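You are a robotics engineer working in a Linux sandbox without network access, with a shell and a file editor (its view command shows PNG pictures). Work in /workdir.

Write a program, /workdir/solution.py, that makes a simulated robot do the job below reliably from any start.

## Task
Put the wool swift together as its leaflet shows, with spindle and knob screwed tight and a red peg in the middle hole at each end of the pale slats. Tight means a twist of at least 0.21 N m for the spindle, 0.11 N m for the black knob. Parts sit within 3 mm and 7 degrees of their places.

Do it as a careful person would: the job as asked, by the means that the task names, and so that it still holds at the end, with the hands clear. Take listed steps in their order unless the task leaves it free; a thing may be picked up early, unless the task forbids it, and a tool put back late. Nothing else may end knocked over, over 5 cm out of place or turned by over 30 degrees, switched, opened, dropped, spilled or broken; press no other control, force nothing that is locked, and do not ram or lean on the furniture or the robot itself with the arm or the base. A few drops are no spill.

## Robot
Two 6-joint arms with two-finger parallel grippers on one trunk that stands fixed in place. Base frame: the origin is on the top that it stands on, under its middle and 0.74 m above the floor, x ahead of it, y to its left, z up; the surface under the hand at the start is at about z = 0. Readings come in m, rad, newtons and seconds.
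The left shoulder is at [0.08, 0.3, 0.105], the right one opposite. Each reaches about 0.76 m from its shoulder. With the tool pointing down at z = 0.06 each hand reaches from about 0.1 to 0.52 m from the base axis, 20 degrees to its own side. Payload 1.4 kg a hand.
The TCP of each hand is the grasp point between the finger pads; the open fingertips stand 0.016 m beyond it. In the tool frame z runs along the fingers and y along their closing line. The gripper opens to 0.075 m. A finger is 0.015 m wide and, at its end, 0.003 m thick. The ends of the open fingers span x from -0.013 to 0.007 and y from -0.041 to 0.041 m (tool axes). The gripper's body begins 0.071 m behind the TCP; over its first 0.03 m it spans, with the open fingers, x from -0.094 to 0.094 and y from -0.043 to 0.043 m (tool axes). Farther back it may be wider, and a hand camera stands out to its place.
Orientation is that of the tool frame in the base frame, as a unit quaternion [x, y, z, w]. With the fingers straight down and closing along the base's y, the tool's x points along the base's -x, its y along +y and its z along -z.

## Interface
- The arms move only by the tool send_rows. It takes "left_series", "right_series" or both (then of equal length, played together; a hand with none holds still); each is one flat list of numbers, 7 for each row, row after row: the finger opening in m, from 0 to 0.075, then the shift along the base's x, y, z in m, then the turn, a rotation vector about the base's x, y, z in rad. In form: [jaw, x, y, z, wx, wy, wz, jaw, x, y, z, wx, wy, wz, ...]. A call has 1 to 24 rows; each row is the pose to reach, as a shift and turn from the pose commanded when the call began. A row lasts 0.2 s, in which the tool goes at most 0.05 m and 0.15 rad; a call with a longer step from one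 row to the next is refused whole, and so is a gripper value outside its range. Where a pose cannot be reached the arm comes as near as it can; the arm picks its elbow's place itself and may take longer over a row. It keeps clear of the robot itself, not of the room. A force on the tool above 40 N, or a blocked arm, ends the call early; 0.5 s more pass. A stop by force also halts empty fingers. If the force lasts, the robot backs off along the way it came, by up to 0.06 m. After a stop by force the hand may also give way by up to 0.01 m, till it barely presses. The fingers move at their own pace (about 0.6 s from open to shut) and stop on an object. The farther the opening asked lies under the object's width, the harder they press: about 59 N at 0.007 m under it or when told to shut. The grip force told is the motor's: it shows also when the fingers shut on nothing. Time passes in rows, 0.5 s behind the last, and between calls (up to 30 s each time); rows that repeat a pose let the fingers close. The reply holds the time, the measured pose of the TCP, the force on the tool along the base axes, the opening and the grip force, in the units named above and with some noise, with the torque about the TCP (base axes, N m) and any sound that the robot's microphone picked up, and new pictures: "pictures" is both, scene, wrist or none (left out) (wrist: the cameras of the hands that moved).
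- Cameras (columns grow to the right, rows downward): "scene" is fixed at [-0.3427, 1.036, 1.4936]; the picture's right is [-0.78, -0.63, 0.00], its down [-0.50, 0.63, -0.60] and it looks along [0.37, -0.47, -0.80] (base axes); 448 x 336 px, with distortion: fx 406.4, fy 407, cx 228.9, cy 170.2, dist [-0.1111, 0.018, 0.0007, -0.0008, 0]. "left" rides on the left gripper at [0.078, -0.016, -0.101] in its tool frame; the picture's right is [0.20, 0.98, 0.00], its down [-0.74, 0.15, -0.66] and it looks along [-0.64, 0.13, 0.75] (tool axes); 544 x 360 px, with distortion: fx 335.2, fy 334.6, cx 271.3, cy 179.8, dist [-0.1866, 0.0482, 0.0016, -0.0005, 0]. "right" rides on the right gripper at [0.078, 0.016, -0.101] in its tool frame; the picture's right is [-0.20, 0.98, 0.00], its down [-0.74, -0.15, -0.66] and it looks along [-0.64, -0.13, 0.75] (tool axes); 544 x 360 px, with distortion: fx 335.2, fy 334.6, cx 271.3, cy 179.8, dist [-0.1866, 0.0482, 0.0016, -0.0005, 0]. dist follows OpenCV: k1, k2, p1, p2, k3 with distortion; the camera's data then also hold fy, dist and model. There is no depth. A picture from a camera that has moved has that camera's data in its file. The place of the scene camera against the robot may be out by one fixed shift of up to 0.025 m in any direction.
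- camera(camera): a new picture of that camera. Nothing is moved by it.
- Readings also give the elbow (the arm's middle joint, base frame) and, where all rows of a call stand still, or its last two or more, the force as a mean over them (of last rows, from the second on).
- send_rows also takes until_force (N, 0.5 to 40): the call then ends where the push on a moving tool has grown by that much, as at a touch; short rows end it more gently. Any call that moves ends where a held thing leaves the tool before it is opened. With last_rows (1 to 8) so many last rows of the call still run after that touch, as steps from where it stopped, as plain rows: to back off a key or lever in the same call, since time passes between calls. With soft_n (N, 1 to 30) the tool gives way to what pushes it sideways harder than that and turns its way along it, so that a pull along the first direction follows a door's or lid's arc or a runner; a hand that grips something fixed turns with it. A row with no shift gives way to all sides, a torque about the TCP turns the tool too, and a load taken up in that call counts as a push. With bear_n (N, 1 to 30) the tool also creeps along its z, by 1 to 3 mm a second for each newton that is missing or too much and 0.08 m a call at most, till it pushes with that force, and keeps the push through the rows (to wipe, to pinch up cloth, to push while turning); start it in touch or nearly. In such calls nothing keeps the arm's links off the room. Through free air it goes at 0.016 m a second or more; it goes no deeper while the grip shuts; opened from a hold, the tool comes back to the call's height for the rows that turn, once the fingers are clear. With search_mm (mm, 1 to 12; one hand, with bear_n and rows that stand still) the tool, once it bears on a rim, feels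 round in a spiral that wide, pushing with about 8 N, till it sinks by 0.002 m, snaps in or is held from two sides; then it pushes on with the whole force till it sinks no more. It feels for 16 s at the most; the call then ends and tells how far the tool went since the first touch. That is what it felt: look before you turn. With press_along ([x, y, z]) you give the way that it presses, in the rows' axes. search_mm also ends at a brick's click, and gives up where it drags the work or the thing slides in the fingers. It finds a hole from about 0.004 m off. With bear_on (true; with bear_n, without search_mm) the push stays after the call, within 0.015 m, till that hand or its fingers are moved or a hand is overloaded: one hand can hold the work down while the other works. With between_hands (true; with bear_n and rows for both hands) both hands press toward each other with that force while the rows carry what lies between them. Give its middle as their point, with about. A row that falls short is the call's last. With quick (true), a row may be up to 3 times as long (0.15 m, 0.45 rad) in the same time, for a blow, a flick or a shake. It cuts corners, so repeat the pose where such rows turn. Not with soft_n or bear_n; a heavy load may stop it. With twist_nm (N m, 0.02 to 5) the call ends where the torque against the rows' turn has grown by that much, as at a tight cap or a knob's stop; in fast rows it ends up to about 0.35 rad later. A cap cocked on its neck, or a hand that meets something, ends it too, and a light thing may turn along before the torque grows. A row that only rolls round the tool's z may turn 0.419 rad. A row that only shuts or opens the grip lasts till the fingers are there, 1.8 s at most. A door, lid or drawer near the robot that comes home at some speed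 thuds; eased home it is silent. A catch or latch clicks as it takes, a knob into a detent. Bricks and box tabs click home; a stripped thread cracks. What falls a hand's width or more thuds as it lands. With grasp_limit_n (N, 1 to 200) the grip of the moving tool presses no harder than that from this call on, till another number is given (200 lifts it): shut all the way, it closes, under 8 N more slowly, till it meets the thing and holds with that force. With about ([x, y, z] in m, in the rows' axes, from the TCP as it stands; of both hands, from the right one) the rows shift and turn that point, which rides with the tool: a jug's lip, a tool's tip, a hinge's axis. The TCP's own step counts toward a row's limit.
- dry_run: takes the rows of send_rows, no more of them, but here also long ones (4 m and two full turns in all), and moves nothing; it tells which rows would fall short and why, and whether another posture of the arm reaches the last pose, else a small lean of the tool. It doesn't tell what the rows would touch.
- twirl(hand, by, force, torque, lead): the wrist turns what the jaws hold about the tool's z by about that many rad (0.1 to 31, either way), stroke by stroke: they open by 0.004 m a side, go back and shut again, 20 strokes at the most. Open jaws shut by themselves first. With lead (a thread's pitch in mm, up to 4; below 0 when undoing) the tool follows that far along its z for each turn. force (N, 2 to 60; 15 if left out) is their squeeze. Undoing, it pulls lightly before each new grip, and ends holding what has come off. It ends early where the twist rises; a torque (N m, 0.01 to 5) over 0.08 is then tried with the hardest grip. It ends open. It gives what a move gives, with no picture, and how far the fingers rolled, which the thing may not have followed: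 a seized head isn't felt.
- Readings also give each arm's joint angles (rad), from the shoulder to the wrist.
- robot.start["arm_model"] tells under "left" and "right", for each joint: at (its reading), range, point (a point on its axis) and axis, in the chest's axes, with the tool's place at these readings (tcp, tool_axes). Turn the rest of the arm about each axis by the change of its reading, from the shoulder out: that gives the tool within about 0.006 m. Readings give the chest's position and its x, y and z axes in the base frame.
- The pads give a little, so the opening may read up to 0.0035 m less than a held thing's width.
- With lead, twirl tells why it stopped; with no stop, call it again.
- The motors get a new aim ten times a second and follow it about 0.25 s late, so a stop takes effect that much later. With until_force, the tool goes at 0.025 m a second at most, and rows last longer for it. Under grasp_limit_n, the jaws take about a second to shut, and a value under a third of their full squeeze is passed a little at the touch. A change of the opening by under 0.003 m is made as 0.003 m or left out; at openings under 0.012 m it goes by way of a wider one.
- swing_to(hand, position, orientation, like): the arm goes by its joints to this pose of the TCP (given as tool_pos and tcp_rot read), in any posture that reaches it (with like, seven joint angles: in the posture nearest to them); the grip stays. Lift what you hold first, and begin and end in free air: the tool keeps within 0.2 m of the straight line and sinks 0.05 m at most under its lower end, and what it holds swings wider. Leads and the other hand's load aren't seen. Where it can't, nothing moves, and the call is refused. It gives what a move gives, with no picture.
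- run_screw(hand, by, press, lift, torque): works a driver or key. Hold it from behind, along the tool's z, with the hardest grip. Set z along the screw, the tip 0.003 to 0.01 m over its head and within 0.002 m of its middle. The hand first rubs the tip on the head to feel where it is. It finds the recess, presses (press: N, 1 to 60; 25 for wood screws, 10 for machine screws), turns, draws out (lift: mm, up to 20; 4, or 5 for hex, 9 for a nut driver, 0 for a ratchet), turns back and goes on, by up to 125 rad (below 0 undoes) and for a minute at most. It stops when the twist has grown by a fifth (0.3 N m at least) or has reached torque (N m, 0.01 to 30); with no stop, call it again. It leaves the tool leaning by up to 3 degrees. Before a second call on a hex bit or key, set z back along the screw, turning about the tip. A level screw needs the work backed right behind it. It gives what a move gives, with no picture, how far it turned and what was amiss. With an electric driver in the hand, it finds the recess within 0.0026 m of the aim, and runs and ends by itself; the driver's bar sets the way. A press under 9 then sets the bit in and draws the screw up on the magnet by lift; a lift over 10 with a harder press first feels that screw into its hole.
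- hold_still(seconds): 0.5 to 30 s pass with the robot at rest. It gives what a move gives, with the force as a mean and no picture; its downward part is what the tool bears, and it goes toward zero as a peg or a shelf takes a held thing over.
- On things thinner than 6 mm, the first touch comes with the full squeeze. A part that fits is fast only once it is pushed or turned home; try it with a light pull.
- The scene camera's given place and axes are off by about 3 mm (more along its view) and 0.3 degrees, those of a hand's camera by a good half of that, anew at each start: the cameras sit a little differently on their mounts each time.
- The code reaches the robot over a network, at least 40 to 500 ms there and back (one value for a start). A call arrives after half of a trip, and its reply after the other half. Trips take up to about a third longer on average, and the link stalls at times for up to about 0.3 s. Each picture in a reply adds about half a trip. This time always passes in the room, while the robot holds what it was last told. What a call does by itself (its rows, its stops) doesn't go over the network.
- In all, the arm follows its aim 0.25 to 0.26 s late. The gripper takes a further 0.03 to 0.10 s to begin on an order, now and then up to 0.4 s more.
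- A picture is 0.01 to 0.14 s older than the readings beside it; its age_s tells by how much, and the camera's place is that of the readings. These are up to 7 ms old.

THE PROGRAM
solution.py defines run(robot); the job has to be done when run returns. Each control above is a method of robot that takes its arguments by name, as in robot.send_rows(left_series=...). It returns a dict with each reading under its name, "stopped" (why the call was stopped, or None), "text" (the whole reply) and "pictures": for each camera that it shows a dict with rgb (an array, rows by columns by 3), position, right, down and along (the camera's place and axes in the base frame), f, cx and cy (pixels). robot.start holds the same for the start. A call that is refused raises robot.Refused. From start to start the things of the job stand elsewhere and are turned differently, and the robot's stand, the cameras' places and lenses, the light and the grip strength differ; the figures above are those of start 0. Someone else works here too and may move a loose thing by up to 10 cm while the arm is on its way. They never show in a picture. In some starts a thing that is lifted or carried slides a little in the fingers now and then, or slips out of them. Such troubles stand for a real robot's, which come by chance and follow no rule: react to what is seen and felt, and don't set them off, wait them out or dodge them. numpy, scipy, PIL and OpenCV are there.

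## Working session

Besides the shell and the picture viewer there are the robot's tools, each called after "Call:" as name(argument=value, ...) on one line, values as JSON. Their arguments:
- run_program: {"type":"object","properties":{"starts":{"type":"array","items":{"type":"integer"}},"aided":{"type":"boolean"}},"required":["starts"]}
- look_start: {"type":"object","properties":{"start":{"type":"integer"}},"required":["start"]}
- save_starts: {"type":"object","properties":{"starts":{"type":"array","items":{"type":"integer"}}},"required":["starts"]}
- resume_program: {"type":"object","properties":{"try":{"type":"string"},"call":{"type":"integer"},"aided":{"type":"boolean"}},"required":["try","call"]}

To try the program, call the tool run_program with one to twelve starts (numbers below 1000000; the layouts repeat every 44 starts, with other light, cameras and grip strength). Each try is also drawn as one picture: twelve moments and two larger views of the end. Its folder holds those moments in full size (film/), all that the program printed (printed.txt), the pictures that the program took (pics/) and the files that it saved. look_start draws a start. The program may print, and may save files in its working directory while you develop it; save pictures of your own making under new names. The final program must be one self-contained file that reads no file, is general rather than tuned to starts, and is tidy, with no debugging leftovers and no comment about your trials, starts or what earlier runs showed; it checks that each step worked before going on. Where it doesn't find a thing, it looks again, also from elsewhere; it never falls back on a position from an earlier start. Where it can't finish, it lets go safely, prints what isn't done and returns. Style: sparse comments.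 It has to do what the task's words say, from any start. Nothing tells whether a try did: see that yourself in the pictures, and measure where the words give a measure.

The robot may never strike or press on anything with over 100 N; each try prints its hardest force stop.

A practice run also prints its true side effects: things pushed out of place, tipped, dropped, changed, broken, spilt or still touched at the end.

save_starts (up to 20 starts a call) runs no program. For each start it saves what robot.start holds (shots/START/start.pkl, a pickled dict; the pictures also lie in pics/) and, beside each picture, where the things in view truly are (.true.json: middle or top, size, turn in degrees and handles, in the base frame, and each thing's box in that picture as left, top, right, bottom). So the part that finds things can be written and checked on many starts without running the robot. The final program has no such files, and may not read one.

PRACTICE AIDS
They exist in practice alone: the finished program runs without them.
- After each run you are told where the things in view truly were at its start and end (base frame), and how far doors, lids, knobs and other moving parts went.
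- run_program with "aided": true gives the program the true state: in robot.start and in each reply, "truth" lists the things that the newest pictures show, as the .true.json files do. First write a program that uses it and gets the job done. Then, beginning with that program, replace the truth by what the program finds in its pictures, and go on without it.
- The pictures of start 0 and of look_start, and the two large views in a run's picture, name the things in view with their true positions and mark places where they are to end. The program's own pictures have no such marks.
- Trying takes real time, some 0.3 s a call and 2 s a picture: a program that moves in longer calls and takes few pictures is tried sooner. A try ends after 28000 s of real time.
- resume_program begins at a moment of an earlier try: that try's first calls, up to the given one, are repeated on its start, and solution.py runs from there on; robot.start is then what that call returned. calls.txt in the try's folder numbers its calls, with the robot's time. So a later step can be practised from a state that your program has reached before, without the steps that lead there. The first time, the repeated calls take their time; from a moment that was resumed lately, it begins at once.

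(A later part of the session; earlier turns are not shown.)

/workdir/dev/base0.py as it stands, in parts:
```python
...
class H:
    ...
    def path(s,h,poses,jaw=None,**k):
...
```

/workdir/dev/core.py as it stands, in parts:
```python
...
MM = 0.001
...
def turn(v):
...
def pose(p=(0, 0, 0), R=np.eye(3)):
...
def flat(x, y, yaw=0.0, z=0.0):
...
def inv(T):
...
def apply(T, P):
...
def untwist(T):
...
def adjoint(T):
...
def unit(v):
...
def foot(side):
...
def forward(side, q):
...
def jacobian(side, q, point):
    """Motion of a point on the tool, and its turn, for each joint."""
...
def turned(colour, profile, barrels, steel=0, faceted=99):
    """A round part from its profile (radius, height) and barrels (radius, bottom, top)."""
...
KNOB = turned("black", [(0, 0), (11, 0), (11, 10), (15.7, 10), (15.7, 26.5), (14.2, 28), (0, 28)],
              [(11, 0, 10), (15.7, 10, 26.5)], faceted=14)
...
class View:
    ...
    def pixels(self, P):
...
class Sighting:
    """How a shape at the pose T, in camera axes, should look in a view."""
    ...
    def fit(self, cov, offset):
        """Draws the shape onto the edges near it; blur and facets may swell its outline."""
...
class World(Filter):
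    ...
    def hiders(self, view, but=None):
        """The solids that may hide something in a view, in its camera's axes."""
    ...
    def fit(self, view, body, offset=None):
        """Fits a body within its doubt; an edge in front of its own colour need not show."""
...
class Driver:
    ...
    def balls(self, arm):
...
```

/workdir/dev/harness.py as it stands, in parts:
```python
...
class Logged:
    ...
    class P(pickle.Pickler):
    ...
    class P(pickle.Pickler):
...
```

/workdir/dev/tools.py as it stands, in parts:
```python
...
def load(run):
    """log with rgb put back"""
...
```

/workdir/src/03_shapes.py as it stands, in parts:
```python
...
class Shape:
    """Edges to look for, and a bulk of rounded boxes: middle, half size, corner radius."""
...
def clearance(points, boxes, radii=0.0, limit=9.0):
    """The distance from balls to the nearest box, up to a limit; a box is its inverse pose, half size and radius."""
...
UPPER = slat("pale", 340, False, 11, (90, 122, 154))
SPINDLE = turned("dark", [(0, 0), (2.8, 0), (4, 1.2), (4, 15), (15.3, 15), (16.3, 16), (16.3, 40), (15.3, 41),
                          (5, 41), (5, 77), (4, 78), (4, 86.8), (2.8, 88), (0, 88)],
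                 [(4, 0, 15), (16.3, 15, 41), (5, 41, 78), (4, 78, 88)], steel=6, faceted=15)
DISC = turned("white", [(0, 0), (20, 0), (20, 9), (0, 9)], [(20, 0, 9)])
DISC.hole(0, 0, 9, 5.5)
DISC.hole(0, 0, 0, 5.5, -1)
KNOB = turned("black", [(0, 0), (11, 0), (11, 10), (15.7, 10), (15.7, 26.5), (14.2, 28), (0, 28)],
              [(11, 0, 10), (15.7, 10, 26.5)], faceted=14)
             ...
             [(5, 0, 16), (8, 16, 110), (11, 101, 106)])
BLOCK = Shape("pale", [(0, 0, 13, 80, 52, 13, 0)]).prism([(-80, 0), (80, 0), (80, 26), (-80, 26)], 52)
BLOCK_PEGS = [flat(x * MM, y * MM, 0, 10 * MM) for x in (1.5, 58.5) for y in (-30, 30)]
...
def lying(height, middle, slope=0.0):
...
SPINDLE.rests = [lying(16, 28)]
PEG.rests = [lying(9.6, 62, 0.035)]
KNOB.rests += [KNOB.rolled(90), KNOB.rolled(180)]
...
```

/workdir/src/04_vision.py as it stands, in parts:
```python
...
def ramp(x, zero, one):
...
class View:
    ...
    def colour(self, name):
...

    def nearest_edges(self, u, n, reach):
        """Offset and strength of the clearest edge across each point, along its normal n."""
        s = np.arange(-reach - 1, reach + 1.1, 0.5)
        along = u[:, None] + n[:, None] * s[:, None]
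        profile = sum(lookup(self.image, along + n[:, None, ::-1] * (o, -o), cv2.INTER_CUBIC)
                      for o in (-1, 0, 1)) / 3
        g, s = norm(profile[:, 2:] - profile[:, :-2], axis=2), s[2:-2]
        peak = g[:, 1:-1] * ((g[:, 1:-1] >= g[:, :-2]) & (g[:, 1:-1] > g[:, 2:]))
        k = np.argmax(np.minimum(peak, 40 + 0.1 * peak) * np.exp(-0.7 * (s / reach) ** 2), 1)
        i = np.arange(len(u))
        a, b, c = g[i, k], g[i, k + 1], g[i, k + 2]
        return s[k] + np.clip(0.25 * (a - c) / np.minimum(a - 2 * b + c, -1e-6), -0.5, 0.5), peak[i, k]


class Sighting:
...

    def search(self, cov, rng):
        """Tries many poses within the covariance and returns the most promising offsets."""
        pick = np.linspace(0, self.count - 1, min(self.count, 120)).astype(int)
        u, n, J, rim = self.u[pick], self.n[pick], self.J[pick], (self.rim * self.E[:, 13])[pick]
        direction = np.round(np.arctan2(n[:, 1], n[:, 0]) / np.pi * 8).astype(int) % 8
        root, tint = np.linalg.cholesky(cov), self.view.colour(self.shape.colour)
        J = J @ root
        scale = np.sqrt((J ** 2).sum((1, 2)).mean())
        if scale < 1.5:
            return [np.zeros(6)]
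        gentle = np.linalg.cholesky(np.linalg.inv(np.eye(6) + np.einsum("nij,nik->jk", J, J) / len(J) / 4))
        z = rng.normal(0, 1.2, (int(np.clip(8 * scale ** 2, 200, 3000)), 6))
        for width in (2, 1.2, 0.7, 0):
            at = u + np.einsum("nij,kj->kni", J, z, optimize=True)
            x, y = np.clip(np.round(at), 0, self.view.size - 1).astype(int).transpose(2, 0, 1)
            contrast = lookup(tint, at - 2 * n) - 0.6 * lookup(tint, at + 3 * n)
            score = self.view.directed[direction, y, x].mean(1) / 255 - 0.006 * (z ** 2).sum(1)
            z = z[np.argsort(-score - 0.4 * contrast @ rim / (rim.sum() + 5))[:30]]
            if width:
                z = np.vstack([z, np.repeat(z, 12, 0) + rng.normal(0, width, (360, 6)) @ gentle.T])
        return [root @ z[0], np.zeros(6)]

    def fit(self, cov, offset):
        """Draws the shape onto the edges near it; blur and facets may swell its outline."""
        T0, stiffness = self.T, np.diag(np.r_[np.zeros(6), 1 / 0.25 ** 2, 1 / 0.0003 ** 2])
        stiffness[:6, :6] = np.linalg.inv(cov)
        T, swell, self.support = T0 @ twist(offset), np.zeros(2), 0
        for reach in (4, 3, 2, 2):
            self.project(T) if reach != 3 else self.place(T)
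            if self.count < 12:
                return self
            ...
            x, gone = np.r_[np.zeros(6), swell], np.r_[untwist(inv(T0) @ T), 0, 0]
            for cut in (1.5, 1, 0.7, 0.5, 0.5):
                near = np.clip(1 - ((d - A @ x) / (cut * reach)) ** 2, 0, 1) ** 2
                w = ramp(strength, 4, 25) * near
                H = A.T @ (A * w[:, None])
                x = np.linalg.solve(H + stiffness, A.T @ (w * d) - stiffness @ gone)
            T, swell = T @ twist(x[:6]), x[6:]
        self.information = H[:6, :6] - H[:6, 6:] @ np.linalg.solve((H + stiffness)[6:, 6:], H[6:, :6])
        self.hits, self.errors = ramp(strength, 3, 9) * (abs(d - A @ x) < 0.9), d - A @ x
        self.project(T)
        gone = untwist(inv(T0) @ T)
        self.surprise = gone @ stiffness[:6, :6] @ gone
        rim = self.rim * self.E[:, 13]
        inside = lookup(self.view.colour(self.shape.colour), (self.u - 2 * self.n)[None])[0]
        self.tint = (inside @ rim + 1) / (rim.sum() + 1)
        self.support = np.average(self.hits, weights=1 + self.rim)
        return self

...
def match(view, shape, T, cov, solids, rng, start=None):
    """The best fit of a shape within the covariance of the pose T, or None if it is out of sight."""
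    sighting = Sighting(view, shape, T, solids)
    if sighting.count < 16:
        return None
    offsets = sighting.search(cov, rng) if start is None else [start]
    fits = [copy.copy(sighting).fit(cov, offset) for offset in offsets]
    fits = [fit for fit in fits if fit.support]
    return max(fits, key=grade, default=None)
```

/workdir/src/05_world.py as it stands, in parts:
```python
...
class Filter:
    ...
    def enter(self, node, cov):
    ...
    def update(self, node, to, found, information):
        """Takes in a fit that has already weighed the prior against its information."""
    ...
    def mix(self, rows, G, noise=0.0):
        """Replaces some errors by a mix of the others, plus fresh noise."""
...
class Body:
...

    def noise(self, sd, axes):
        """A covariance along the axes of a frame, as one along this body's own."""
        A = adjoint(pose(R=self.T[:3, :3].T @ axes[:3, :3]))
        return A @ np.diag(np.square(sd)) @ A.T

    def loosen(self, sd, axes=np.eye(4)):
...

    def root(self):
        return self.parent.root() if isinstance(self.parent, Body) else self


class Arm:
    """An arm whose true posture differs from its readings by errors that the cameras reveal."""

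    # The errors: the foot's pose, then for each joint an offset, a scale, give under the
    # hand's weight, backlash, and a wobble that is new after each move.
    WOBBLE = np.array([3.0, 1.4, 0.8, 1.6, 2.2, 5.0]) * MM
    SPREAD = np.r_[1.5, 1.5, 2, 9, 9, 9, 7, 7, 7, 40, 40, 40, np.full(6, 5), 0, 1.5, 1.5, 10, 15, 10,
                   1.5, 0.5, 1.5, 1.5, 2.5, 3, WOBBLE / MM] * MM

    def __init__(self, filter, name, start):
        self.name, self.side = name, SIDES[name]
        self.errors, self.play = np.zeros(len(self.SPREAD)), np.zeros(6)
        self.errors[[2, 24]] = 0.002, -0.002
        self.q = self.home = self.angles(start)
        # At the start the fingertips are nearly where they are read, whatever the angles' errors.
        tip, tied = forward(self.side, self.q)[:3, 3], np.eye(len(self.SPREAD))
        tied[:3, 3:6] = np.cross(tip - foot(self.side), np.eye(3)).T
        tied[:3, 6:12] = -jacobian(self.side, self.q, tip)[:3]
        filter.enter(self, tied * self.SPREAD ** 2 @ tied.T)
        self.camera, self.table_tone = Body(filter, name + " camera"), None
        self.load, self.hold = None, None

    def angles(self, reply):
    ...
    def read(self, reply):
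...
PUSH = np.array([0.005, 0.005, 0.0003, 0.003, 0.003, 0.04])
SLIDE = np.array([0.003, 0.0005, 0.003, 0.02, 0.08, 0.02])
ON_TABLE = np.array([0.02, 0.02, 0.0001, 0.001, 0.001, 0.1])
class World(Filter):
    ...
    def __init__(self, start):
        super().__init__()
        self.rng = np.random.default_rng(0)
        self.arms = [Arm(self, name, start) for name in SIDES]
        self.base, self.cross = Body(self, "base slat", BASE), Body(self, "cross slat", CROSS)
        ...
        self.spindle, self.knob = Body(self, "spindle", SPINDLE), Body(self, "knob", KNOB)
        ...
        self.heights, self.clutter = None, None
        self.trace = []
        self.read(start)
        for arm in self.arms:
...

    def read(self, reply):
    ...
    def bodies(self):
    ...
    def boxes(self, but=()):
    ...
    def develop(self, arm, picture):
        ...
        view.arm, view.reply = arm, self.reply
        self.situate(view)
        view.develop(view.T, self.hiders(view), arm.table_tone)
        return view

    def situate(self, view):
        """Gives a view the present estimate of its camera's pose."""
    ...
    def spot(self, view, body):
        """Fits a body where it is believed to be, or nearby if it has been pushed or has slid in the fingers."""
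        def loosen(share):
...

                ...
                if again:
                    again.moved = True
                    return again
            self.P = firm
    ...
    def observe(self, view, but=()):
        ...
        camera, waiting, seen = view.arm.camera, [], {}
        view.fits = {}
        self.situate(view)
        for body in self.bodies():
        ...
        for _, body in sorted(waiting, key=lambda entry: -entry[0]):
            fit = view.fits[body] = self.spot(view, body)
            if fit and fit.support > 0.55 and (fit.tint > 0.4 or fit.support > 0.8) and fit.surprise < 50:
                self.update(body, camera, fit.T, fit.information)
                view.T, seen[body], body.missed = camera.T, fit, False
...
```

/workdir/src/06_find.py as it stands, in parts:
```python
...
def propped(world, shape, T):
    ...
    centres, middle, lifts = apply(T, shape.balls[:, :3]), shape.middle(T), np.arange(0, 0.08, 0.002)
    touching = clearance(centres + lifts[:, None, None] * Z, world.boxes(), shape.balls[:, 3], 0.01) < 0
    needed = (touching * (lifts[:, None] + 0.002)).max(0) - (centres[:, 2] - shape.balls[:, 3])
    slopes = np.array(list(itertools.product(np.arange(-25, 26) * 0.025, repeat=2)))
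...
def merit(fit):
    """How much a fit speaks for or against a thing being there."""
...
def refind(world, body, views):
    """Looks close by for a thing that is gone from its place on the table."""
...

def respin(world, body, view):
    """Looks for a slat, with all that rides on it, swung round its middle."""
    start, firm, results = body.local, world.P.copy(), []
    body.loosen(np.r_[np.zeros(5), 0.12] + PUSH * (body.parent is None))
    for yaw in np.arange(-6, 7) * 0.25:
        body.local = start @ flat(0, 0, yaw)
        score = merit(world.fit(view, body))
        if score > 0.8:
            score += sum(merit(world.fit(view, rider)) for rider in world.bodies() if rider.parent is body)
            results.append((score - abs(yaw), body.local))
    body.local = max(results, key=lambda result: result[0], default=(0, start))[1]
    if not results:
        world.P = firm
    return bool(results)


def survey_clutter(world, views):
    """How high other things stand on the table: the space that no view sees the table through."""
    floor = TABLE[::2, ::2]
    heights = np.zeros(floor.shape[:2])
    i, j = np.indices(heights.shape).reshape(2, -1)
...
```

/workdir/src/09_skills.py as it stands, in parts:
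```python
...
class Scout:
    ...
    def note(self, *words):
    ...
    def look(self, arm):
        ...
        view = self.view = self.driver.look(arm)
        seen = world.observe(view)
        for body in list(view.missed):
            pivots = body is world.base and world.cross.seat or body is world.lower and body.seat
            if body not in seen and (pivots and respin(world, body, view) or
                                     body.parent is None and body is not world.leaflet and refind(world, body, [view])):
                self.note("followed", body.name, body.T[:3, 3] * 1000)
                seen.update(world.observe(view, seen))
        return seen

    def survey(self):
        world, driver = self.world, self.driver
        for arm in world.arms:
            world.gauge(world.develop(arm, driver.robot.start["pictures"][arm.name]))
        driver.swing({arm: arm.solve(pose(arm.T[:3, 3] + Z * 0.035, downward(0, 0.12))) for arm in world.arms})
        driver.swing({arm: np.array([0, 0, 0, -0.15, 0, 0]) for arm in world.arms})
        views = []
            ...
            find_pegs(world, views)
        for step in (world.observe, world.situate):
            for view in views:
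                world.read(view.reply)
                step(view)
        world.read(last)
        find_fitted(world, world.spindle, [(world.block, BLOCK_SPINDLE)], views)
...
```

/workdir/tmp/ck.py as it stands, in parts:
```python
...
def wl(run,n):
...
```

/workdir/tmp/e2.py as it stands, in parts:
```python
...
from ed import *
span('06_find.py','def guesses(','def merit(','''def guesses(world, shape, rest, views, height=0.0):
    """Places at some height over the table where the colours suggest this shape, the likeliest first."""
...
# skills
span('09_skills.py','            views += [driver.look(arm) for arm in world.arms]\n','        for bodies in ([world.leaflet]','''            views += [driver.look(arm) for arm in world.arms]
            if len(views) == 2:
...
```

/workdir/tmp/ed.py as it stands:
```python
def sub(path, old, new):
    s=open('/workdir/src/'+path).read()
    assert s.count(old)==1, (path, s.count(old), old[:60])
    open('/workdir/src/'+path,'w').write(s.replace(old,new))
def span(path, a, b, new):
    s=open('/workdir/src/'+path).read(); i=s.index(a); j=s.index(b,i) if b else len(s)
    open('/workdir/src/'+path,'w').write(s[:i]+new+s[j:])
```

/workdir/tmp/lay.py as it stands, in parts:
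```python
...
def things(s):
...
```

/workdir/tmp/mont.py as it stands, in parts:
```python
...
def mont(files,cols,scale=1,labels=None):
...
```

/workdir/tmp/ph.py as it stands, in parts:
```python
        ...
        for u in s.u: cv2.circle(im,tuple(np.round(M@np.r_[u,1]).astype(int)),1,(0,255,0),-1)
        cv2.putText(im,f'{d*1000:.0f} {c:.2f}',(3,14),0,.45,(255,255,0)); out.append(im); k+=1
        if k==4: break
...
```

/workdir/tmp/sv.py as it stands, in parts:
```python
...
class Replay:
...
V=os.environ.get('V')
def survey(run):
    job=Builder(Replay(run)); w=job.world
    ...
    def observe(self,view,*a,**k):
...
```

View /workdir/tmp/a.png

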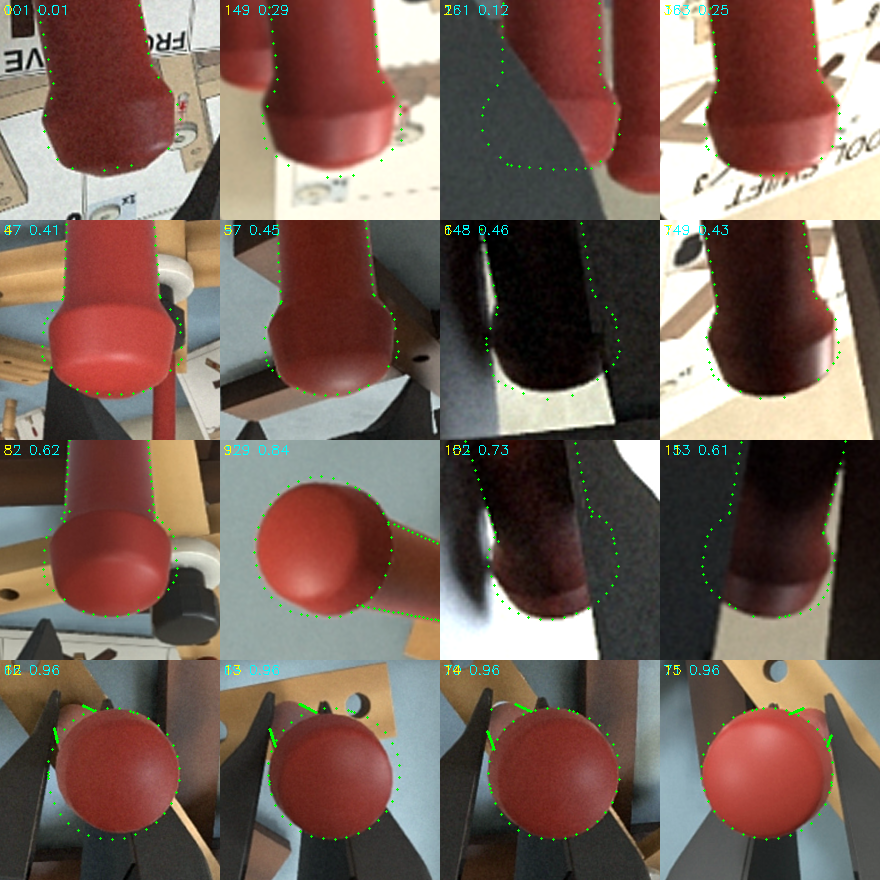

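```bash
cd /workdir && cat > tmp/ph2.py <<'E'
import sys; sys.path.insert(0,'tmp')
from ck import *
from scipy.optimize import minimize
cands=[]
for run in ['runs/025_start%d'%s for s in (12,13,32,5,3)]:
    for n,arm,T,q,play,armT,fits in pickle.load(open(run+'/fits.pkl','rb')):
        for name,ok,fT,info in fits:
            if name=='peg' and ok and n>22:
                h=apply(fT,Z*0.103); c=abs(unit(h)@fT[:3,2])
                if abs(h[0]/h[2])<0.6 and abs(h[1]/h[2])<0.4: cands.append((norm(h),c,run,n,fT))
D=[]
for lo,hi in ((0,.3),(.3,.6),(.6,.85),(.85,.93),(.93,1)):
    for d,c,run,n,fT in sorted([x for x in cands if lo<=x[1]<hi],key=lambda x:x[0])[:14:2]:
        w,view=wl(run,n); b=min(w.pegs,key=lambda p:norm((inv(view.T)@p.T-fT)[:3,3]))
        D.append((view,fT,w.hiders(view,b),c))
def shape(x): return turned("red",[(0,0),(4,0),(5,1),(5,16),(8,16),(8,x[0]),(x[1],x[2]),(x[3],x[4]),(x[5],x[6]),(0,x[7])],[(5,0,16),(8,16,110),(11,101,106)])
cov=np.diag(np.r_[1e-3,1e-3,1e-3,.02,.02,1e-4]**2)
def f(x,show=False):
    s=shape(x); e=[];sup=[]
    for view,fT,solids,c in D:
        g=Sighting(view,s,fT,solids).fit(cov,np.zeros(6))
        if g.support:
            k=g.E[:,2]>0.09
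            if k.sum()>3: e.append(np.mean(np.minimum(abs(g.errors[k]),1.5)))
            sup.append(g.support)
    if show: print(np.round(sup,2),np.mean(sup))
    return np.mean(e)
x0=np.array([96,11,101,11,106,7,110,110.001]); print(f(x0,True))
x=np.array([96,11,101,9.7,106.5,5.5,109,110.]); print(f(x,True))
for step in (1,.5,.25,.25):
    for i in range(8):
        x=min((x+np.eye(8)[i]*d*step*(0.5 if i in(1,3) else 1) for d in (0,-1,1,-2,2)),key=f)
    print(x,f(x))
f(x,True)
E
OMP_NUM_THREADS=1 python3 tmp/ph2.py
```

```text
[0.86 0.89 0.84 0.9  0.85 0.91 0.92 0.64 0.58 0.62 0.57 0.71 0.59 0.68 0.65 0.88 0.86 0.89 0.77 0.89 0.88 0.75 0.75 0.7  0.68 0.64 0.66 0.67 0.69 0.71 0.73 0.76 0.69
 0.69 0.7 ] 0.7497155235719218
0.6499409777680883
[0.94 0.92 0.89 0.88 0.88 0.91 0.92 0.76 0.75 0.72 0.78 0.78 0.72 0.68 0.72 0.87 0.86 0.89 0.77 0.92 0.92 0.82 0.8  0.79 0.8  0.83 0.84 0.81 0.98 0.94 0.97 0.92 0.8
 0.53 0.81] 0.8326062925017018
0.5813744282725669
[ 94.   11.  100.    9.7 106.5   5.5 109.  110. ] 0.4812589640644228
[ 95.    10.75  99.5    9.7  106.5    6.5  108.5  110.  ] 0.43530220288129357
[ 95.    10.75  99.5    9.7  106.25   6.5  108.75 110.  ] 0.42920963133105855
[ 95.    10.75  99.5    9.7  106.25   6.5  108.75 110.  ] 0.42920963133105855
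[0.97 0.97 0.95 0.98 0.91 0.94 0.97 0.75 0.78 0.87 0.65 0.8  0.74 0.7  0.75 0.92 0.89 0.87 0.79 0.93 0.91 0.8  0.79 0.81 0.83 0.85 0.85 0.81 0.96 0.93 1.   0.91 0.83
 0.55 0.82] 0.8505251965485834
```

```bash
cd /workdir && cat > tmp/ph3.py <<'E'
import sys; sys.path.insert(0,'tmp')
from ck import *
out=[];cands=[]
for run in ['runs/025_start%d'%s for s in (12,13,32,5,3)]:
    F=pickle.load(open(run+'/fits.pkl','rb'))
    for n,arm,T,q,play,armT,fits in F:
        for name,ok,fT,info in fits:
            if name=='knob' and ok and n>22:
                h=apply(fT,Z*0.014); c=abs(unit(h)@fT[:3,2])
                if abs(h[0]/h[2])<0.6 and abs(h[1]/h[2])<0.4: cands.append((norm(h),c,run,n,fT))
for lo,hi in ((0,.5),(.5,.7),(.7,.85)):
    last=[];k=0
    for d,c,run,n,fT in sorted([x for x in cands if lo<=x[1]<hi],key=lambda x:x[0]):
        if run in last: continue
        last.append(run); w,view=wl(run,n)
        s=Sighting(view,KNOB,fT,w.hiders(view,w.knob)); u0=view.pixels(apply(fT,Z*0.014)); r=0.028*335/d; S=110/r
        M=np.array([[S,0,110-S*u0[0]],[0,S,110-S*u0[1]]])
        im=cv2.warpAffine((255*np.clip(view.image/200,0,1)**.6).astype(np.uint8)[...,::-1].copy(),M,(220,220),flags=cv2.INTER_CUBIC)
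        for u in s.u: cv2.circle(im,tuple(np.round(M@np.r_[u,1]).astype(int)),1,(0,255,0),-1)
        cv2.putText(im,f'   {d*1000:.0f} {c:.2f}',(3,14),0,.45,(255,255,0)); out.append(im); k+=1
        if k==4: break
cv2.imwrite('tmp/a.png',mont(out,4))
E
python3 tmp/ph3.py
```

```text
(no output)
```

View /workdir/tmp/a.png

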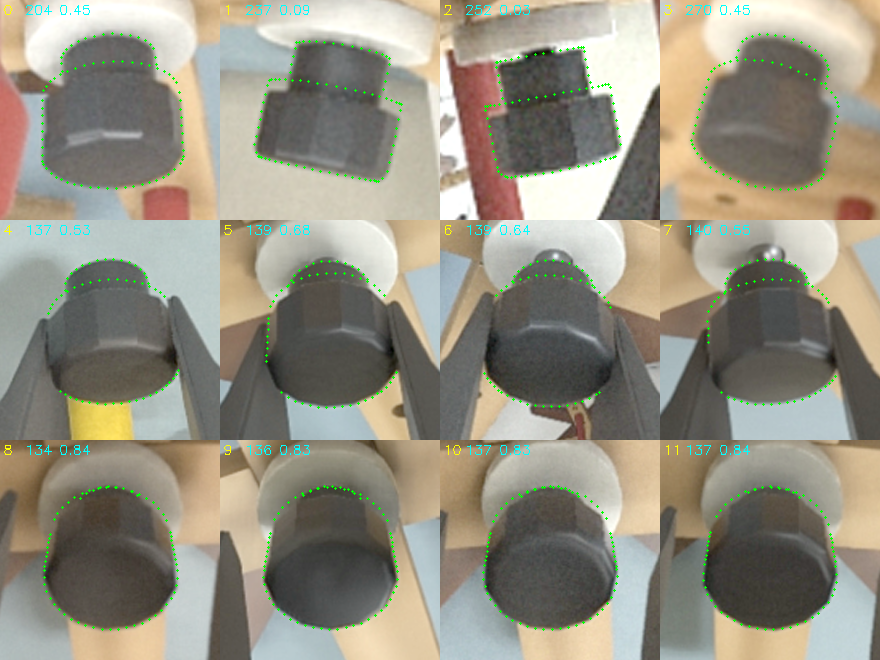

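```bash
cd /workdir && cat > tmp/ph4.py <<'E'
import sys; sys.path.insert(0,'tmp')
from ck import *
what=sys.argv[1]
cands=[]
for run in ['runs/025_start%d'%s for s in (12,13,32,5,3,8)]:
    for n,arm,T,q,play,armT,fits in pickle.load(open(run+'/fits.pkl','rb')):
        for name,ok,fT,info in fits:
            if name==what and ok and n>22:
                h=apply(fT,Z*0.014); c=abs(unit(h)@fT[:3,2])
                if abs(h[0]/h[2])<0.6 and abs(h[1]/h[2])<0.4 and norm(h)<0.27: cands.append((norm(h),c,run,n,fT))
D=[];rng=np.random.default_rng(0)
for lo,hi in ((0,.3),(.3,.5),(.5,.65),(.65,.8),(.8,1)):
    C=[x for x in cands if lo<=x[1]<hi]
    for i in rng.permutation(len(C))[:8]:
        d,c,run,n,fT=C[i]
        w,view=wl(run,n); b=getattr(w,what)
        if Sighting(view,b.shape,fT,w.hiders(view,b)).count>50: D.append((view,fT,w.hiders(view,b),c))
if what=='knob':
    def shape(x): return turned("black",[(0,0),(x[0],0),(x[0],x[1]),(x[2],x[1]),(x[2],x[3]),(x[4],28),(0,28)],[(11,0,x[1]),(x[2],x[1],x[3])],faceted=14)
    x=np.array([11,10,15.7,26.5,14.2])
else:
    def shape(x): return turned("dark",[(0,0),(2.8,0),(4,1.2),(4,15),(x[0]-x[1],15),(x[0],15+x[1]),(x[0],x[2]-x[3]),(x[0]-x[3],x[2]),(x[4],x[2]),(x[4],x[5]),(4,x[5]+1),(4,86.8),(2.8,88),(0,88)],[(4,0,15),(16.3,15,41),(5,41,78),(4,78,88)],steel=6,faceted=14.2)
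    x=np.array([16.3,1,41,1,5,77])
cov=np.diag(np.r_[1e-3,1e-3,1e-3,.02,.02,1e-4]**2)
def f(x,show=False):
    s=shape(x); e=[];sup=[]
    for view,fT,solids,c in D:
        g=Sighting(view,s,fT,solids).fit(cov,np.zeros(6))
        if g.support: e.append(np.mean(np.minimum(abs(g.errors),1.5))); sup.append(g.support)
    if show: print(np.round(sup,2),np.mean(sup))
    return np.mean(e)
print(f(x,True))
for step in (1,.5,.25,.25):
    for i in range(len(x)):
        x=min((y for d in (0,-1,1,-2,2) for y in [x+np.eye(len(x))[i]*d*step*0.7] if y.min()>0.1 and (what!='knob' or y[3]<27.9 and y[4]<y[2])),key=f)
    print(x,f(x))
f(x,True)
E
export OMP_NUM_THREADS=1; python3 tmp/ph4.py knob > tmp/o1 2>&1 & python3 tmp/ph4.py spindle; wait; cat tmp/o1
```

```text
[0.94 0.94 0.98 0.96 0.91 0.68 0.93 0.74 0.82 0.85 0.71 0.67 0.89 0.9  0.71 0.76 0.71 0.67 0.74 0.73 0.83 0.77 0.76 0.95 0.7  0.78 0.86 0.82 0.77] 0.8088072148432175
0.4140549450576691
[14.9  0.3 40.3  1.   4.3 77. ] 0.32091958459245756
[14.9  0.3 40.3  1.   4.3 77. ] 0.32091958459245756
[14.725  0.3   40.3    1.     4.3   77.   ] 0.3200220300790815
[14.725  0.3   40.3    1.     4.3   77.   ] 0.3200220300790815
[0.92 0.92 0.94 0.82 0.89 0.93 0.81 1.   0.87 0.93 0.87 0.88 0.77 0.8  0.87 1.   0.69 0.79 0.93 0.93 1.   0.96 0.93 0.75 0.85 0.97 0.92 0.93 0.94] 0.8893936650818779
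[0.84 0.76 0.78 0.82 0.71 0.83 0.76 0.85 0.76 0.8  0.74 0.78 0.8  0.85 0.72 0.76 0.75 0.75 0.73 0.69 0.73 0.78 0.7  0.68 0.66 0.67 0.76 0.77 0.79 0.82 0.78 0.74 0.82
 0.81 0.78 0.8 ] 0.7659344251779946
0.44843685600092
[11.  10.  15.7 26.5 14.2] 0.44843685600092
[11.   10.   15.7  26.15 14.2 ] 0.44835888155016235
[11.     9.65  15.7   26.15  14.025] 0.4474088513105667
[11.     9.65  15.7   26.15  14.025] 0.4474088513105667
[0.84 0.73 0.82 0.81 0.69 0.83 0.73 0.85 0.75 0.82 0.76 0.83 0.8  0.68 0.73 0.66 0.79 0.77 0.75 0.71 0.75 0.78 0.71 0.69 0.67 0.67 0.75 0.78 0.79 0.82 0.79 0.74 0.8
 0.79 0.78 0.79] 0.7628895454015447
```

```bash
cd /workdir && sed -i 's/x=np.array(\[11,10,15.7,26.5,14.2\])/x=np.array([11,12,15.7,26.5,14.2])/' tmp/ph4.py; export OMP_NUM_THREADS=1; python3 tmp/ph4.py knob > tmp/o1 2>&1 & sed "s/name=='knob'/name=='spindle'/; s/KNOB/SPINDLE/; s/w.knob/w.spindle/; s/Z\*0.014/Z*0.044/g; s/r=0.028/r=0.045/; s/((0,.5),(.5,.7),(.7,.85))/((0,.4),(.4,.65),(.65,.9))/" tmp/ph3.py > tmp/ph5.py; python3 tmp/ph5.py; wait; cat tmp/o1
```

```text
[0.94 0.86 0.88 0.89 0.95 0.96 0.9  0.93 0.87 0.9  0.89 0.88 0.83 0.82 0.77 0.93 0.88 0.91 0.84 0.91 0.75 0.85 0.84 0.76 0.86 0.79 0.87 0.82 0.92 0.84 0.81 0.78 0.77
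 0.72 0.75 0.79] 0.8518456373948011
0.389735408384135
[11.  12.7 15.7 25.8 14.2] 0.37452230029548045
[11.   12.35 15.7  25.8  13.85] 0.3701518105120658
[11.   12.35 15.7  25.8  13.85] 0.3701518105120658
[11.   12.35 15.7  25.8  13.85] 0.3701518105120658
[0.89 0.92 0.89 0.92 0.91 0.92 0.87 0.96 0.91 0.93 0.89 0.88 0.9  0.78 0.82 0.87 0.88 0.93 0.89 0.84 0.83 0.92 0.86 0.81 0.89 0.8  0.87 0.88 0.88 0.89 0.84 0.8  0.86
 0.8  0.76 0.86] 0.8704763318475046
```

View /workdir/tmp/a.png

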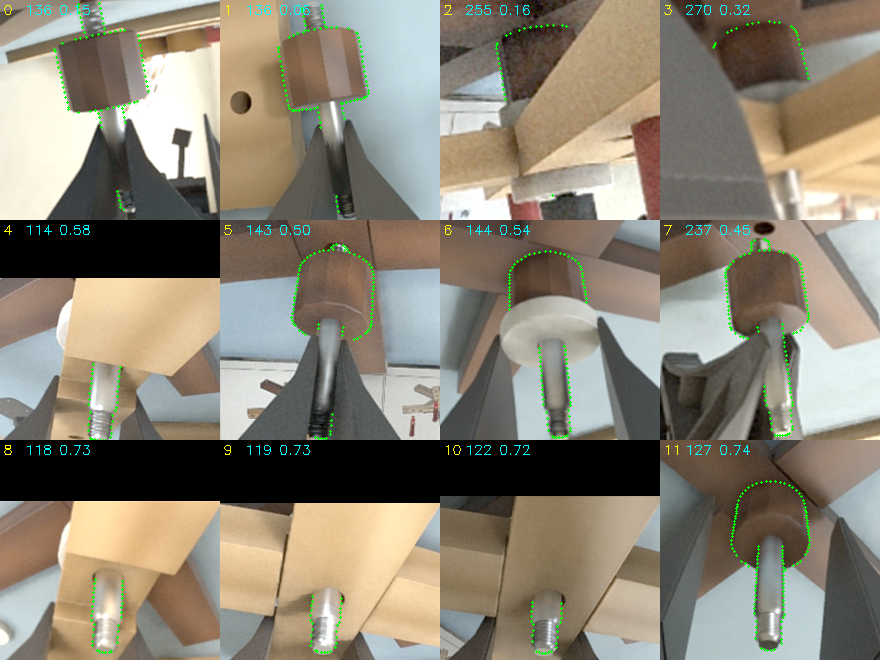

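```bash
cd /workdir && sed '/^print(f(x,True))/,$d' tmp/ph4.py > tmp/ph6.py; cat >> tmp/ph6.py <<'E'
for x in ([16.3,1,41,1,5,77],[15.7,1,41,1,5,77],[15.2,1,41,1,5,77],[15.7,1,41,1,4.6,77],[15.2,1,41,1,4.6,77],[15.2,1,41,1,4.3,77],[15.2,.5,41,1.5,4.6,77],[15.2,1.5,41,1.5,4.6,77],[15.2,1,40.3,1,4.6,77],[15.2,1,41,2,4.6,77],[15.2,1,41,1.5,4.6,76]): print(x,round(f(np.array(x)),3))
E
OMP_NUM_THREADS=1 python3 tmp/ph6.py spindle; grep -h -A12 '"spindle"' shots/3/pics/000_scene.true.json | tr -d ' \n' | cut -c1-200;  grep -h -A12 '"black knob"' shots/3/pics/000_scene.true.json | tr -d ' \n' | cut -c1-200
```

```text
[16.3, 1, 41, 1, 5, 77] 0.414
[15.7, 1, 41, 1, 5, 77] 0.386
[15.2, 1, 41, 1, 5, 77] 0.368
[15.7, 1, 41, 1, 4.6, 77] 0.408
[15.2, 1, 41, 1, 4.6, 77] 0.357
[15.2, 1, 41, 1, 4.3, 77] 0.357
[15.2, 0.5, 41, 1.5, 4.6, 77] 0.367
[15.2, 1.5, 41, 1.5, 4.6, 77] 0.379
[15.2, 1, 40.3, 1, 4.6, 77] 0.343
[15.2, 1, 41, 2, 4.6, 77] 0.388
[15.2, 1, 41, 1.5, 4.6, 76] 0.401
{"time_s":0.0,"things":[{"name":"threadedbaseslat","centre":[0.387,0.028,0.009],"size":[0.28,0.034,0.018],"yaw":30.0,"tilt":0,"foot_top_z":[0.0,0.018],"box":[197,128,266,169]},{"name":"darkcrossslat",
{"time_s":0.0,"things":[{"name":"threadedbaseslat","centre":[0.387,0.028,0.009],"size":[0.28,0.034,0.018],"yaw":30.0,"tilt":0,"foot_top_z":[0.0,0.018],"box":[197,128,266,169]},{"name":"darkcrossslat",
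```

```bash
cd /workdir && cat > tmp/sc.py <<'E'
# screw statistics
import sys,glob,re
for d in sorted(glob.glob(f'/workdir/runs/{sys.argv[1]}*')):
    S=[]
    for l in open(d+'/dbg.txt'):
        w=l.replace('[',' ').replace(']',' ').split()
        if len(w)<3: continue
        if w[2]=='stroke': S.append(dict(h=float(w[6]),span=float(w[3]),t=[],tt=int(w[1]),w=[]))
        if w[2]=='turned' and S: S[-1]['w'].append((float(w[3]),float(w[6])))
        if w[2]=='tighten' and S: S[-1]['t'].append((float(w[4]),float(w[5])))
        if w[2] in('placed','TROUBLE') and S:
            print(d.split('/')[-1][4:],w[3],len(S),'strokes',int(w[1])-S[0]['tt'],'s span %.1f'%S[0]['span'],'h',' '.join('%.1f'%s['h'] for s in S[:1]+S[-3:]),'false',sum(bool(s['t']) for s in S[:-1]))
            for s in S[-2:]: print('    ',' '.join('W%.2f/%.2f'%x for x in s['w']),' '.join('%.2f'%t for a,t in s['t'][-16:]), '| %.2f'%s['t'][-1][0] if s['t'] else '')
            S=[]
E
python3 tmp/sc.py 025
```

```text
start12 spindle 12 strokes 248 s span 3.1 h 3.6 -1.2 -1.8 -1.9 false 4
     W0.12/-0.07 0.10 0.13 0.14 0.06 0.07 0.13 0.13 0.15 0.15 0.19 0.21 0.25 0.27 0.30 0.36 0.46 | 0.80
     W0.02/-0.03 0.25 0.48 0.50 0.49 | 0.11
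start12 knob 20 strokes 472 s span 3.1 h 7.5 0.0 -0.0 -0.1 false 11
     W0.13/-0.06 0.03 0.02 0.08 0.05 0.04 0.05 0.07 0.02 0.05 0.11 0.12 0.09 0.15 0.12 0.19 0.21 | 0.83
     W0.05/-0.11 0.12 0.20 0.23 0.21 0.25 0.39 0.57 | 0.20
start13 spindle 9 strokes 166 s span 3.1 h 5.2 0.9 0.9 0.2 false 1
     W3.09/0.09  
     W2.89/0.00 0.33 0.43 0.48 0.51 0.52 | 0.15
start13 knob 19 strokes 478 s span 3.1 h 7.3 0.8 0.1 -0.1 false 10
     W0.13/-0.07 0.07 0.04 0.02 0.03 0.08 0.07 0.04 0.08 0.08 0.06 0.08 0.08 0.07 0.06 0.04 0.06 | 0.84
     W0.53/-0.18 0.17 0.20 0.19 0.22 0.23 0.25 0.26 0.22 0.44 | 0.28
start3 spindle 9 strokes 185 s span 3.1 h 5.3 1.0 0.4 -0.2 false 1
     W2.69/-0.07 0.12 0.12 0.12 0.11 0.11 0.09 0.11 0.14 0.12 0.10 0.11 0.11 0.10 | 0.50
     W0.33/-0.09 0.14 0.16 0.19 0.23 0.24 0.23 0.28 0.33 0.39 0.43 0.53 0.57 | 0.39
start3 knob 30 strokes 1035 s span 1.6 h 7.7 0.8 0.6 0.3 false 21
     W0.07/-0.05 0.07 0.09 0.06 0.07 0.06 0.06 0.07 0.10 0.06 0.06 0.07 0.07 0.11 0.05 0.11 0.14 | 0.83
     W0.04/-0.06 0.14 0.18 0.15 0.18 0.24 0.27 0.23 0.27 0.21 0.26 0.55 | 0.37
start32 spindle 9 strokes 163 s span 3.1 h 5.0 1.8 1.0 1.1 false 1
     W0.09/-0.06 0.06 0.05 0.05 0.05 0.08 0.08 0.07 0.09 0.06 0.08 0.03 0.06 0.07 0.03 0.08 0.07 | 0.84
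     W3.03/-0.11 0.26 0.46 0.53 0.58 | 0.09
start32 knob 17 strokes 399 s span 3.1 h 7.3 0.9 0.7 0.4 false 7
     W0.21/-0.04 0.02 0.04 0.04 0.00 0.03 0.04 0.06 0.04 0.07 0.06 0.06 0.07 0.04 0.06 0.05 0.07 | 0.84
     W0.20/-0.05 0.06 0.08 0.09 0.10 0.11 0.10 0.17 0.17 0.16 0.20 0.21 0.20 0.24 0.26 0.61 0.71 | 0.74
start5 spindle 9 strokes 198 s span 3.1 h 5.0 1.0 0.7 -0.0 false 2
     W3.08/0.04  
     W1.97/-0.06 0.30 0.50 0.55 | 0.05
start5 knob 16 strokes 361 s span 3.1 h 7.6 0.6 0.5 0.3 false 5
     W0.12/-0.05 0.05 0.06 0.06 0.06 0.02 0.05 0.08 0.06 0.02 0.06 0.09 0.10 0.06 0.09 0.07 0.08 | 0.84
     W0.41/-0.18 0.20 0.18 0.21 0.22 0.23 0.24 0.27 0.30 0.53 | 0.28
start8 spindle 9 strokes 157 s span 3.1 h 5.5 1.5 0.8 0.3 false 0
     W3.08/0.01  
     W0.05/-0.07 0.10 0.13 0.14 0.15 0.13 0.19 0.18 0.22 0.23 0.26 0.27 0.34 0.38 0.40 0.45 0.52 | 0.80
```

```bash
cd /workdir && cat mk.py; cat > tmp/e1.py <<'E'
import sys; sys.path.insert(0,'tmp')
from ed import *
# ---- shapes
span('03_shapes.py','SPINDLE = turned(','DISC = turned(','''SPINDLE = turned("dark", [(0, 0), (2.8, 0), (4, 1.2), (4, 15), (14.7, 15), (15.7, 16), (15.7, 40), (14.7, 41),
                          (5, 41), (5, 77), (4, 78), (4, 86.8), (2.8, 88), (0, 88)],
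                 [(4, 0, 15), (16, 15, 41), (5, 41, 78), (4, 78, 88)], steel=6, faceted=14)
''')
span('03_shapes.py','KNOB = turned(','BLOCK = Shape','''KNOB = turned("black", [(0, 0), (11, 0), (11, 12.3), (15.7, 12.3), (15.7, 26), (14, 28), (0, 28)],
              [(11, 0, 12.3), (15.7, 12.3, 26.5)], faceted=13)
PEG = turned("red", [(0, 0), (4, 0), (5, 1), (5, 16), (8, 16), (8, 95), (10.8, 99.5), (9.7, 106.3), (6.5, 108.8),
                     (0, 110)], [(5, 0, 16), (8, 16, 109), (10.5, 99, 106)])
''')
sub('03_shapes.py','PEG.rests = [lying(9.6, 62, 0.035)]','PEG.rests, PEG.tips = [lying(9.6, 62, 0.035)], [lying(18, 62)]')
open('src/03_shapes.py','a').write('''# The robot refuses to take a hand, or what it holds, any nearer to the feet of its arms.
GUARDED = Shape(None, [box for y in (-300, 300) for box in ((59, y, 34, 44, 111, 34, 15), (62, y, 90, 66, 66, 90, 66))])
''')
# ---- world
span('05_world.py','    def noise(self','    def root(','''    def loosen(self, sd, frame=None):
        """Adds doubt along and about the axes of a frame, or the base's axes through this body."""
        A = adjoint(inv(self.T) @ (pose(self.T[:3, 3]) if frame is None else frame))
        self.filter.P[self.at, self.at] += A * np.square(sd) @ A.T

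    def reset(self, parent, local, sd):
        self.parent, self.local, self.known, self.missed = parent, local, True, False
        self.filter.mix(self.at, 0)
        self.loosen(sd, parent and parent.T @ pose(local[:3, 3]))

''')
span('05_world.py','        self.errors, self.play = np.zeros','        self.camera, self.table_tone','''        self.q = self.home = self.angles(start)
        # At the start the fingertips are nearly where they are read, whatever the angles' errors.
        tip, tied = forward(self.side, self.q)[:3, 3], np.eye(len(self.SPREAD))
        tied[:3, 3:6] = np.cross(tip - foot(self.side), np.eye(3)).T
        tied[:3, 6:12] = -jacobian(self.side, self.q, tip)[:3]
        self.errors, self.play = tied[:, list(self.TYPICAL)] @ list(self.TYPICAL.values()), np.zeros(6)
        self.prior = tied * self.SPREAD ** 2 @ tied.T
        filter.enter(self, self.prior)
''')
sub('05_world.py','''WOBBLE / MM] * MM
''','''WOBBLE / MM] * MM
    TYPICAL = {2: 0.002, 4: -0.013, 7: 0.007, 21: 0.006, 22: 0.01, 24: -0.003}
''')
sub('05_world.py','        self.trace = []\n','        self.trace = []  # dev\n')
sub('05_world.py','''            self.situate(view)
        return fit

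    def jostle''','''            self.situate(view)

    def jostle''')
sub('05_world.py','                    again.moved = True\n','                    again.moved = True  # dev\n')
sub('05_world.py','        view.fits = {}\n','        view.fits = {}  # dev\n')
sub('05_world.py','''            fit = view.fits[body] = self.spot(view, body)
            if fit and fit.support > 0.55 and (fit.tint > 0.4 or fit.support > 0.8) and fit.surprise < 50:
''','''            fit = self.spot(view, body)
            view.fits[body] = fit  # dev
            if fit and fit.surprise < 50 and fit.support > (0.55 + 0.25 * fit.vague if fit.tint > 0.4 else 0.8):
''')
open('src/05_world.py','a').write('''
    def distrust(self, view, seen):
        """Observes a view again, on the chance that the arm's errors are wrong and not all the missed things."""
        firm, missed = self.P.copy(), view.missed
        self.P[view.arm.at, view.arm.at] += view.arm.prior / 2
        for body in self.bodies():
            if body.parent is None:
                body.loosen(ON_TABLE / 4)
        found = self.observe(view, seen)
        if not found:
            self.P, view.missed = firm, missed
        return found
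''')
# ---- vision
span('04_vision.py','    def search(self','        gentle =','''    def scatter(self, cov):
        """By how many pixels the outline may be off."""
        return np.sqrt(np.einsum("nij,jk,nik->", self.J, cov, self.J) / self.count)

    def directions(self):
        return np.round(np.arctan2(self.n[:, 1], self.n[:, 0]) / np.pi * 8).astype(int) % 8

    def search(self, cov, rng):
        """Tries many poses within the covariance and returns the most promising offsets."""
        scale = self.scatter(cov)
        if scale < 1.5:
            return [np.zeros(6)]
        pick = np.linspace(0, self.count - 1, min(self.count, 120)).astype(int)
        u, n, direction, rim = self.u[pick], self.n[pick], self.directions()[pick], (self.rim * self.E[:, 13])[pick]
        root, tint = np.linalg.cholesky(cov), self.view.colour(self.shape.colour)
        J = self.J[pick] @ root
''')
sub('04_vision.py','''            x, y = np.clip(np.round(at), 0, self.view.size - 1).astype(int).transpose(2, 0, 1)
''','')
sub('04_vision.py','score = self.view.directed[direction, y, x].mean(1) / 255 - 0.006','score = self.view.edginess(at, direction) - 0.006')
sub('04_vision.py','''    def nearest_edges(''','''    def edginess(self, u, directions):
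        """For each row of pixels, how well they lie on edges of the given directions."""
        x, y = np.clip(np.round(u), 0, self.size - 1).astype(int).transpose(2, 0, 1)
        return self.directed[directions, y, x].mean(1) / 255

    def nearest_edges(''')
sub('04_vision.py','''    def fit(self, cov, offset):''','''    def slid(self, reach):
        """The pose, shifted lengthwise, at which the ends and holes of a slat fit best."""
        across, shifts = abs(self.E[:, 3]) < 0.8, np.arange(-reach, reach, 0.0007)
        if not across.any():
            return self.T
        u = self.view.pixels(apply(self.T, self.E[across, :3] + shifts[:, None, None] * X))
        return self.T @ pose(X * shifts[np.argmax(self.view.edginess(u, self.directions()[across]))])

    def fit(self, cov, offset):''')
sub('04_vision.py','''        self.hits, self.errors = ramp(strength, 3, 9) * (abs(d - A @ x) < 0.9), d - A @ x
''','''        self.hits = ramp(strength, 3, 9) * (abs(d - A @ x) < 0.9)
        self.errors = d - A @ x  # dev
''')
span('04_vision.py','    offsets = sighting.search',None,'''    sighting.vague = ramp(sighting.scatter(cov), 3, 10)

    def best(offsets, fits=()):
        fits = [*fits, *(copy.copy(sighting).fit(cov, offset) for offset in offsets)]
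        return max((fit for fit in fits if fit.support), key=grade, default=None)

    fit = best(sighting.search(cov, rng) if start is None else [start])
    if fit and fit.support < 0.92 and cov[0, 0] > 0.004 ** 2 and not len(shape.flanks):
        fit = best([untwist(inv(T) @ fit.slid(4 * np.sqrt(cov[0, 0]) + 0.01))], [fit])
    return fit
''')
# ---- find
sub('06_find.py','''    touching = clearance(centres + lifts[:, None, None] * Z, world.boxes(), shape.balls[:, 3], 0.01) < 0
''','''    touching = clearance(centres + lifts[:, None, None] * Z, world.boxes([world.leaflet]), shape.balls[:, 3], 0.01) < 0
''')
span('06_find.py','def respin(','def survey_clutter','''def respin(world, body, view):
    """Looks for a part that has swivelled in the fingers, or for a slat swung round with all that rides on it."""
    start, firm, results, held = body.local, world.P.copy(), [], isinstance(body.parent, Arm)
    if held:
        body.loosen(SLIDE * 1.5, body.parent.T)
    else:
        body.loosen(np.r_[np.zeros(5), 0.12] + PUSH * (body.parent is None))
    for angle in np.arange(-6, 7) * 0.25:
        body.local = pose(R=turn(Y * angle / 2)) @ start if held else start @ flat(0, 0, angle)
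        score = merit(world.fit(view, body))
        if score > 0.8:
            score += sum(merit(world.fit(view, rider)) for rider in world.bodies() if rider.parent is body)
            results.append((score - abs(angle), body.local))
    body.local = max(results, key=lambda result: result[0], default=(0, start))[1]
    if not results:
        world.P = firm
    return bool(results)


''')
# ---- scout
span('09_skills.py','        seen = world.observe(view)\n','    def survey','''        seen = world.observe(view)
        lost, kept = ({body.root() for body in bodies if not body.root().parent} for bodies in (view.missed, seen))
        if len(lost - kept) > max(len(kept), 1):
            seen.update(world.distrust(view, seen))
            self.note("distrust", len(lost), len(seen))
        for body in list(view.missed):
            pivots = (body is world.base and world.cross.seat or body is world.lower and body.seat
                      or isinstance(body.parent, Arm))
            loose = body.parent is None and body is not world.leaflet
            if body not in seen and (pivots and respin(world, body, view) or loose and refind(world, body, [view])):
                self.note("followed", body.name, body.T[:3, 3] * 1000)
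                seen.update(world.observe(view, seen))
        return seen

''')
sub('09_skills.py','''        for step in (world.observe, world.situate):
            for view in views:
                world.read(view.reply)
                step(view)
''','''        seen = {view: {} for view in views}
        for view in views * 2:
            world.read(view.reply)
            seen[view].update(world.observe(view, seen[view]))
''')
E
python3 tmp/e1.py && ./mk.py && export OMP_NUM_THREADS=1; V=1 python3 tmp/sv.py runs/025_start22
```

```text
#!/usr/bin/env python3
import glob,sys
parts=[open(f).read().strip('\n') for f in sorted(glob.glob('/workdir/src/*.py'))]
core='\n\n\n'.join(parts)+'\n'
open('/workdir/dev/core.py','w').write(core)
if len(sys.argv)>1:
    extra='' if sys.argv[1]=='final' else ''.join('\n\n'+open(f).read() for f in sys.argv[1:])
    open('/workdir/solution.py','w').write(core+extra)
l low:243,0.96,33 upp:154,0.88,5
r blo:189,0.92,1 peg:113,1.00,0 peg:108,1.00,0 peg:67,0.96,0 lea:48,1.00,2 peg:23,1.00,0
l upp:363,0.80,50 low:345,0.96,8 lea:53,0.82,16 cro:119,0.89,4
r 
l upp:474,0.78,25 low:342,0.79,8 cro:251,0.76,10
r cro:355,0.97,14 low:329,1.00,11 upp:247,0.99,8 bas:137,1.00,1 lea:48,0.60,6
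l !low:263,0.81,50 cro:227,0.91,5 upp:183,0.86,20 bas:83,0.99,26 !lea:37,0.46,4
r bas:238,0.96,4 peg:98,0.89,5 blo:76,0.87,0 peg:95,0.93,3 lea:68,0.76,21
l bas:263,0.83,8 cro:129,0.88,1 lea:73,0.86,14
r bas:221,0.92,0 blo:153,0.98,3 peg:99,1.00,4 peg:117,0.99,1 peg:85,0.96,1 peg:115,0.87,0
l blo:260,0.85,22 bas:256,0.88,3 peg:103,0.85,12 peg:100,0.92,1 peg:104,1.00,3 peg:88,0.95,2 lea:45,0.80,9
r blo:132,0.95,0 bas:40,1.00,2
l 
r 
l 
r 
l 
r 
l low:263,0.82,7 !lea:38,0.38,1
r 
l 
r 
l 
r 
025_start22 bas:7 cro:5 low:8 upp:10 spi:5 kno:4 dis:6 dis:MISSING blo:nan chi [15.8, 5.9] bad 0/47 22s
```

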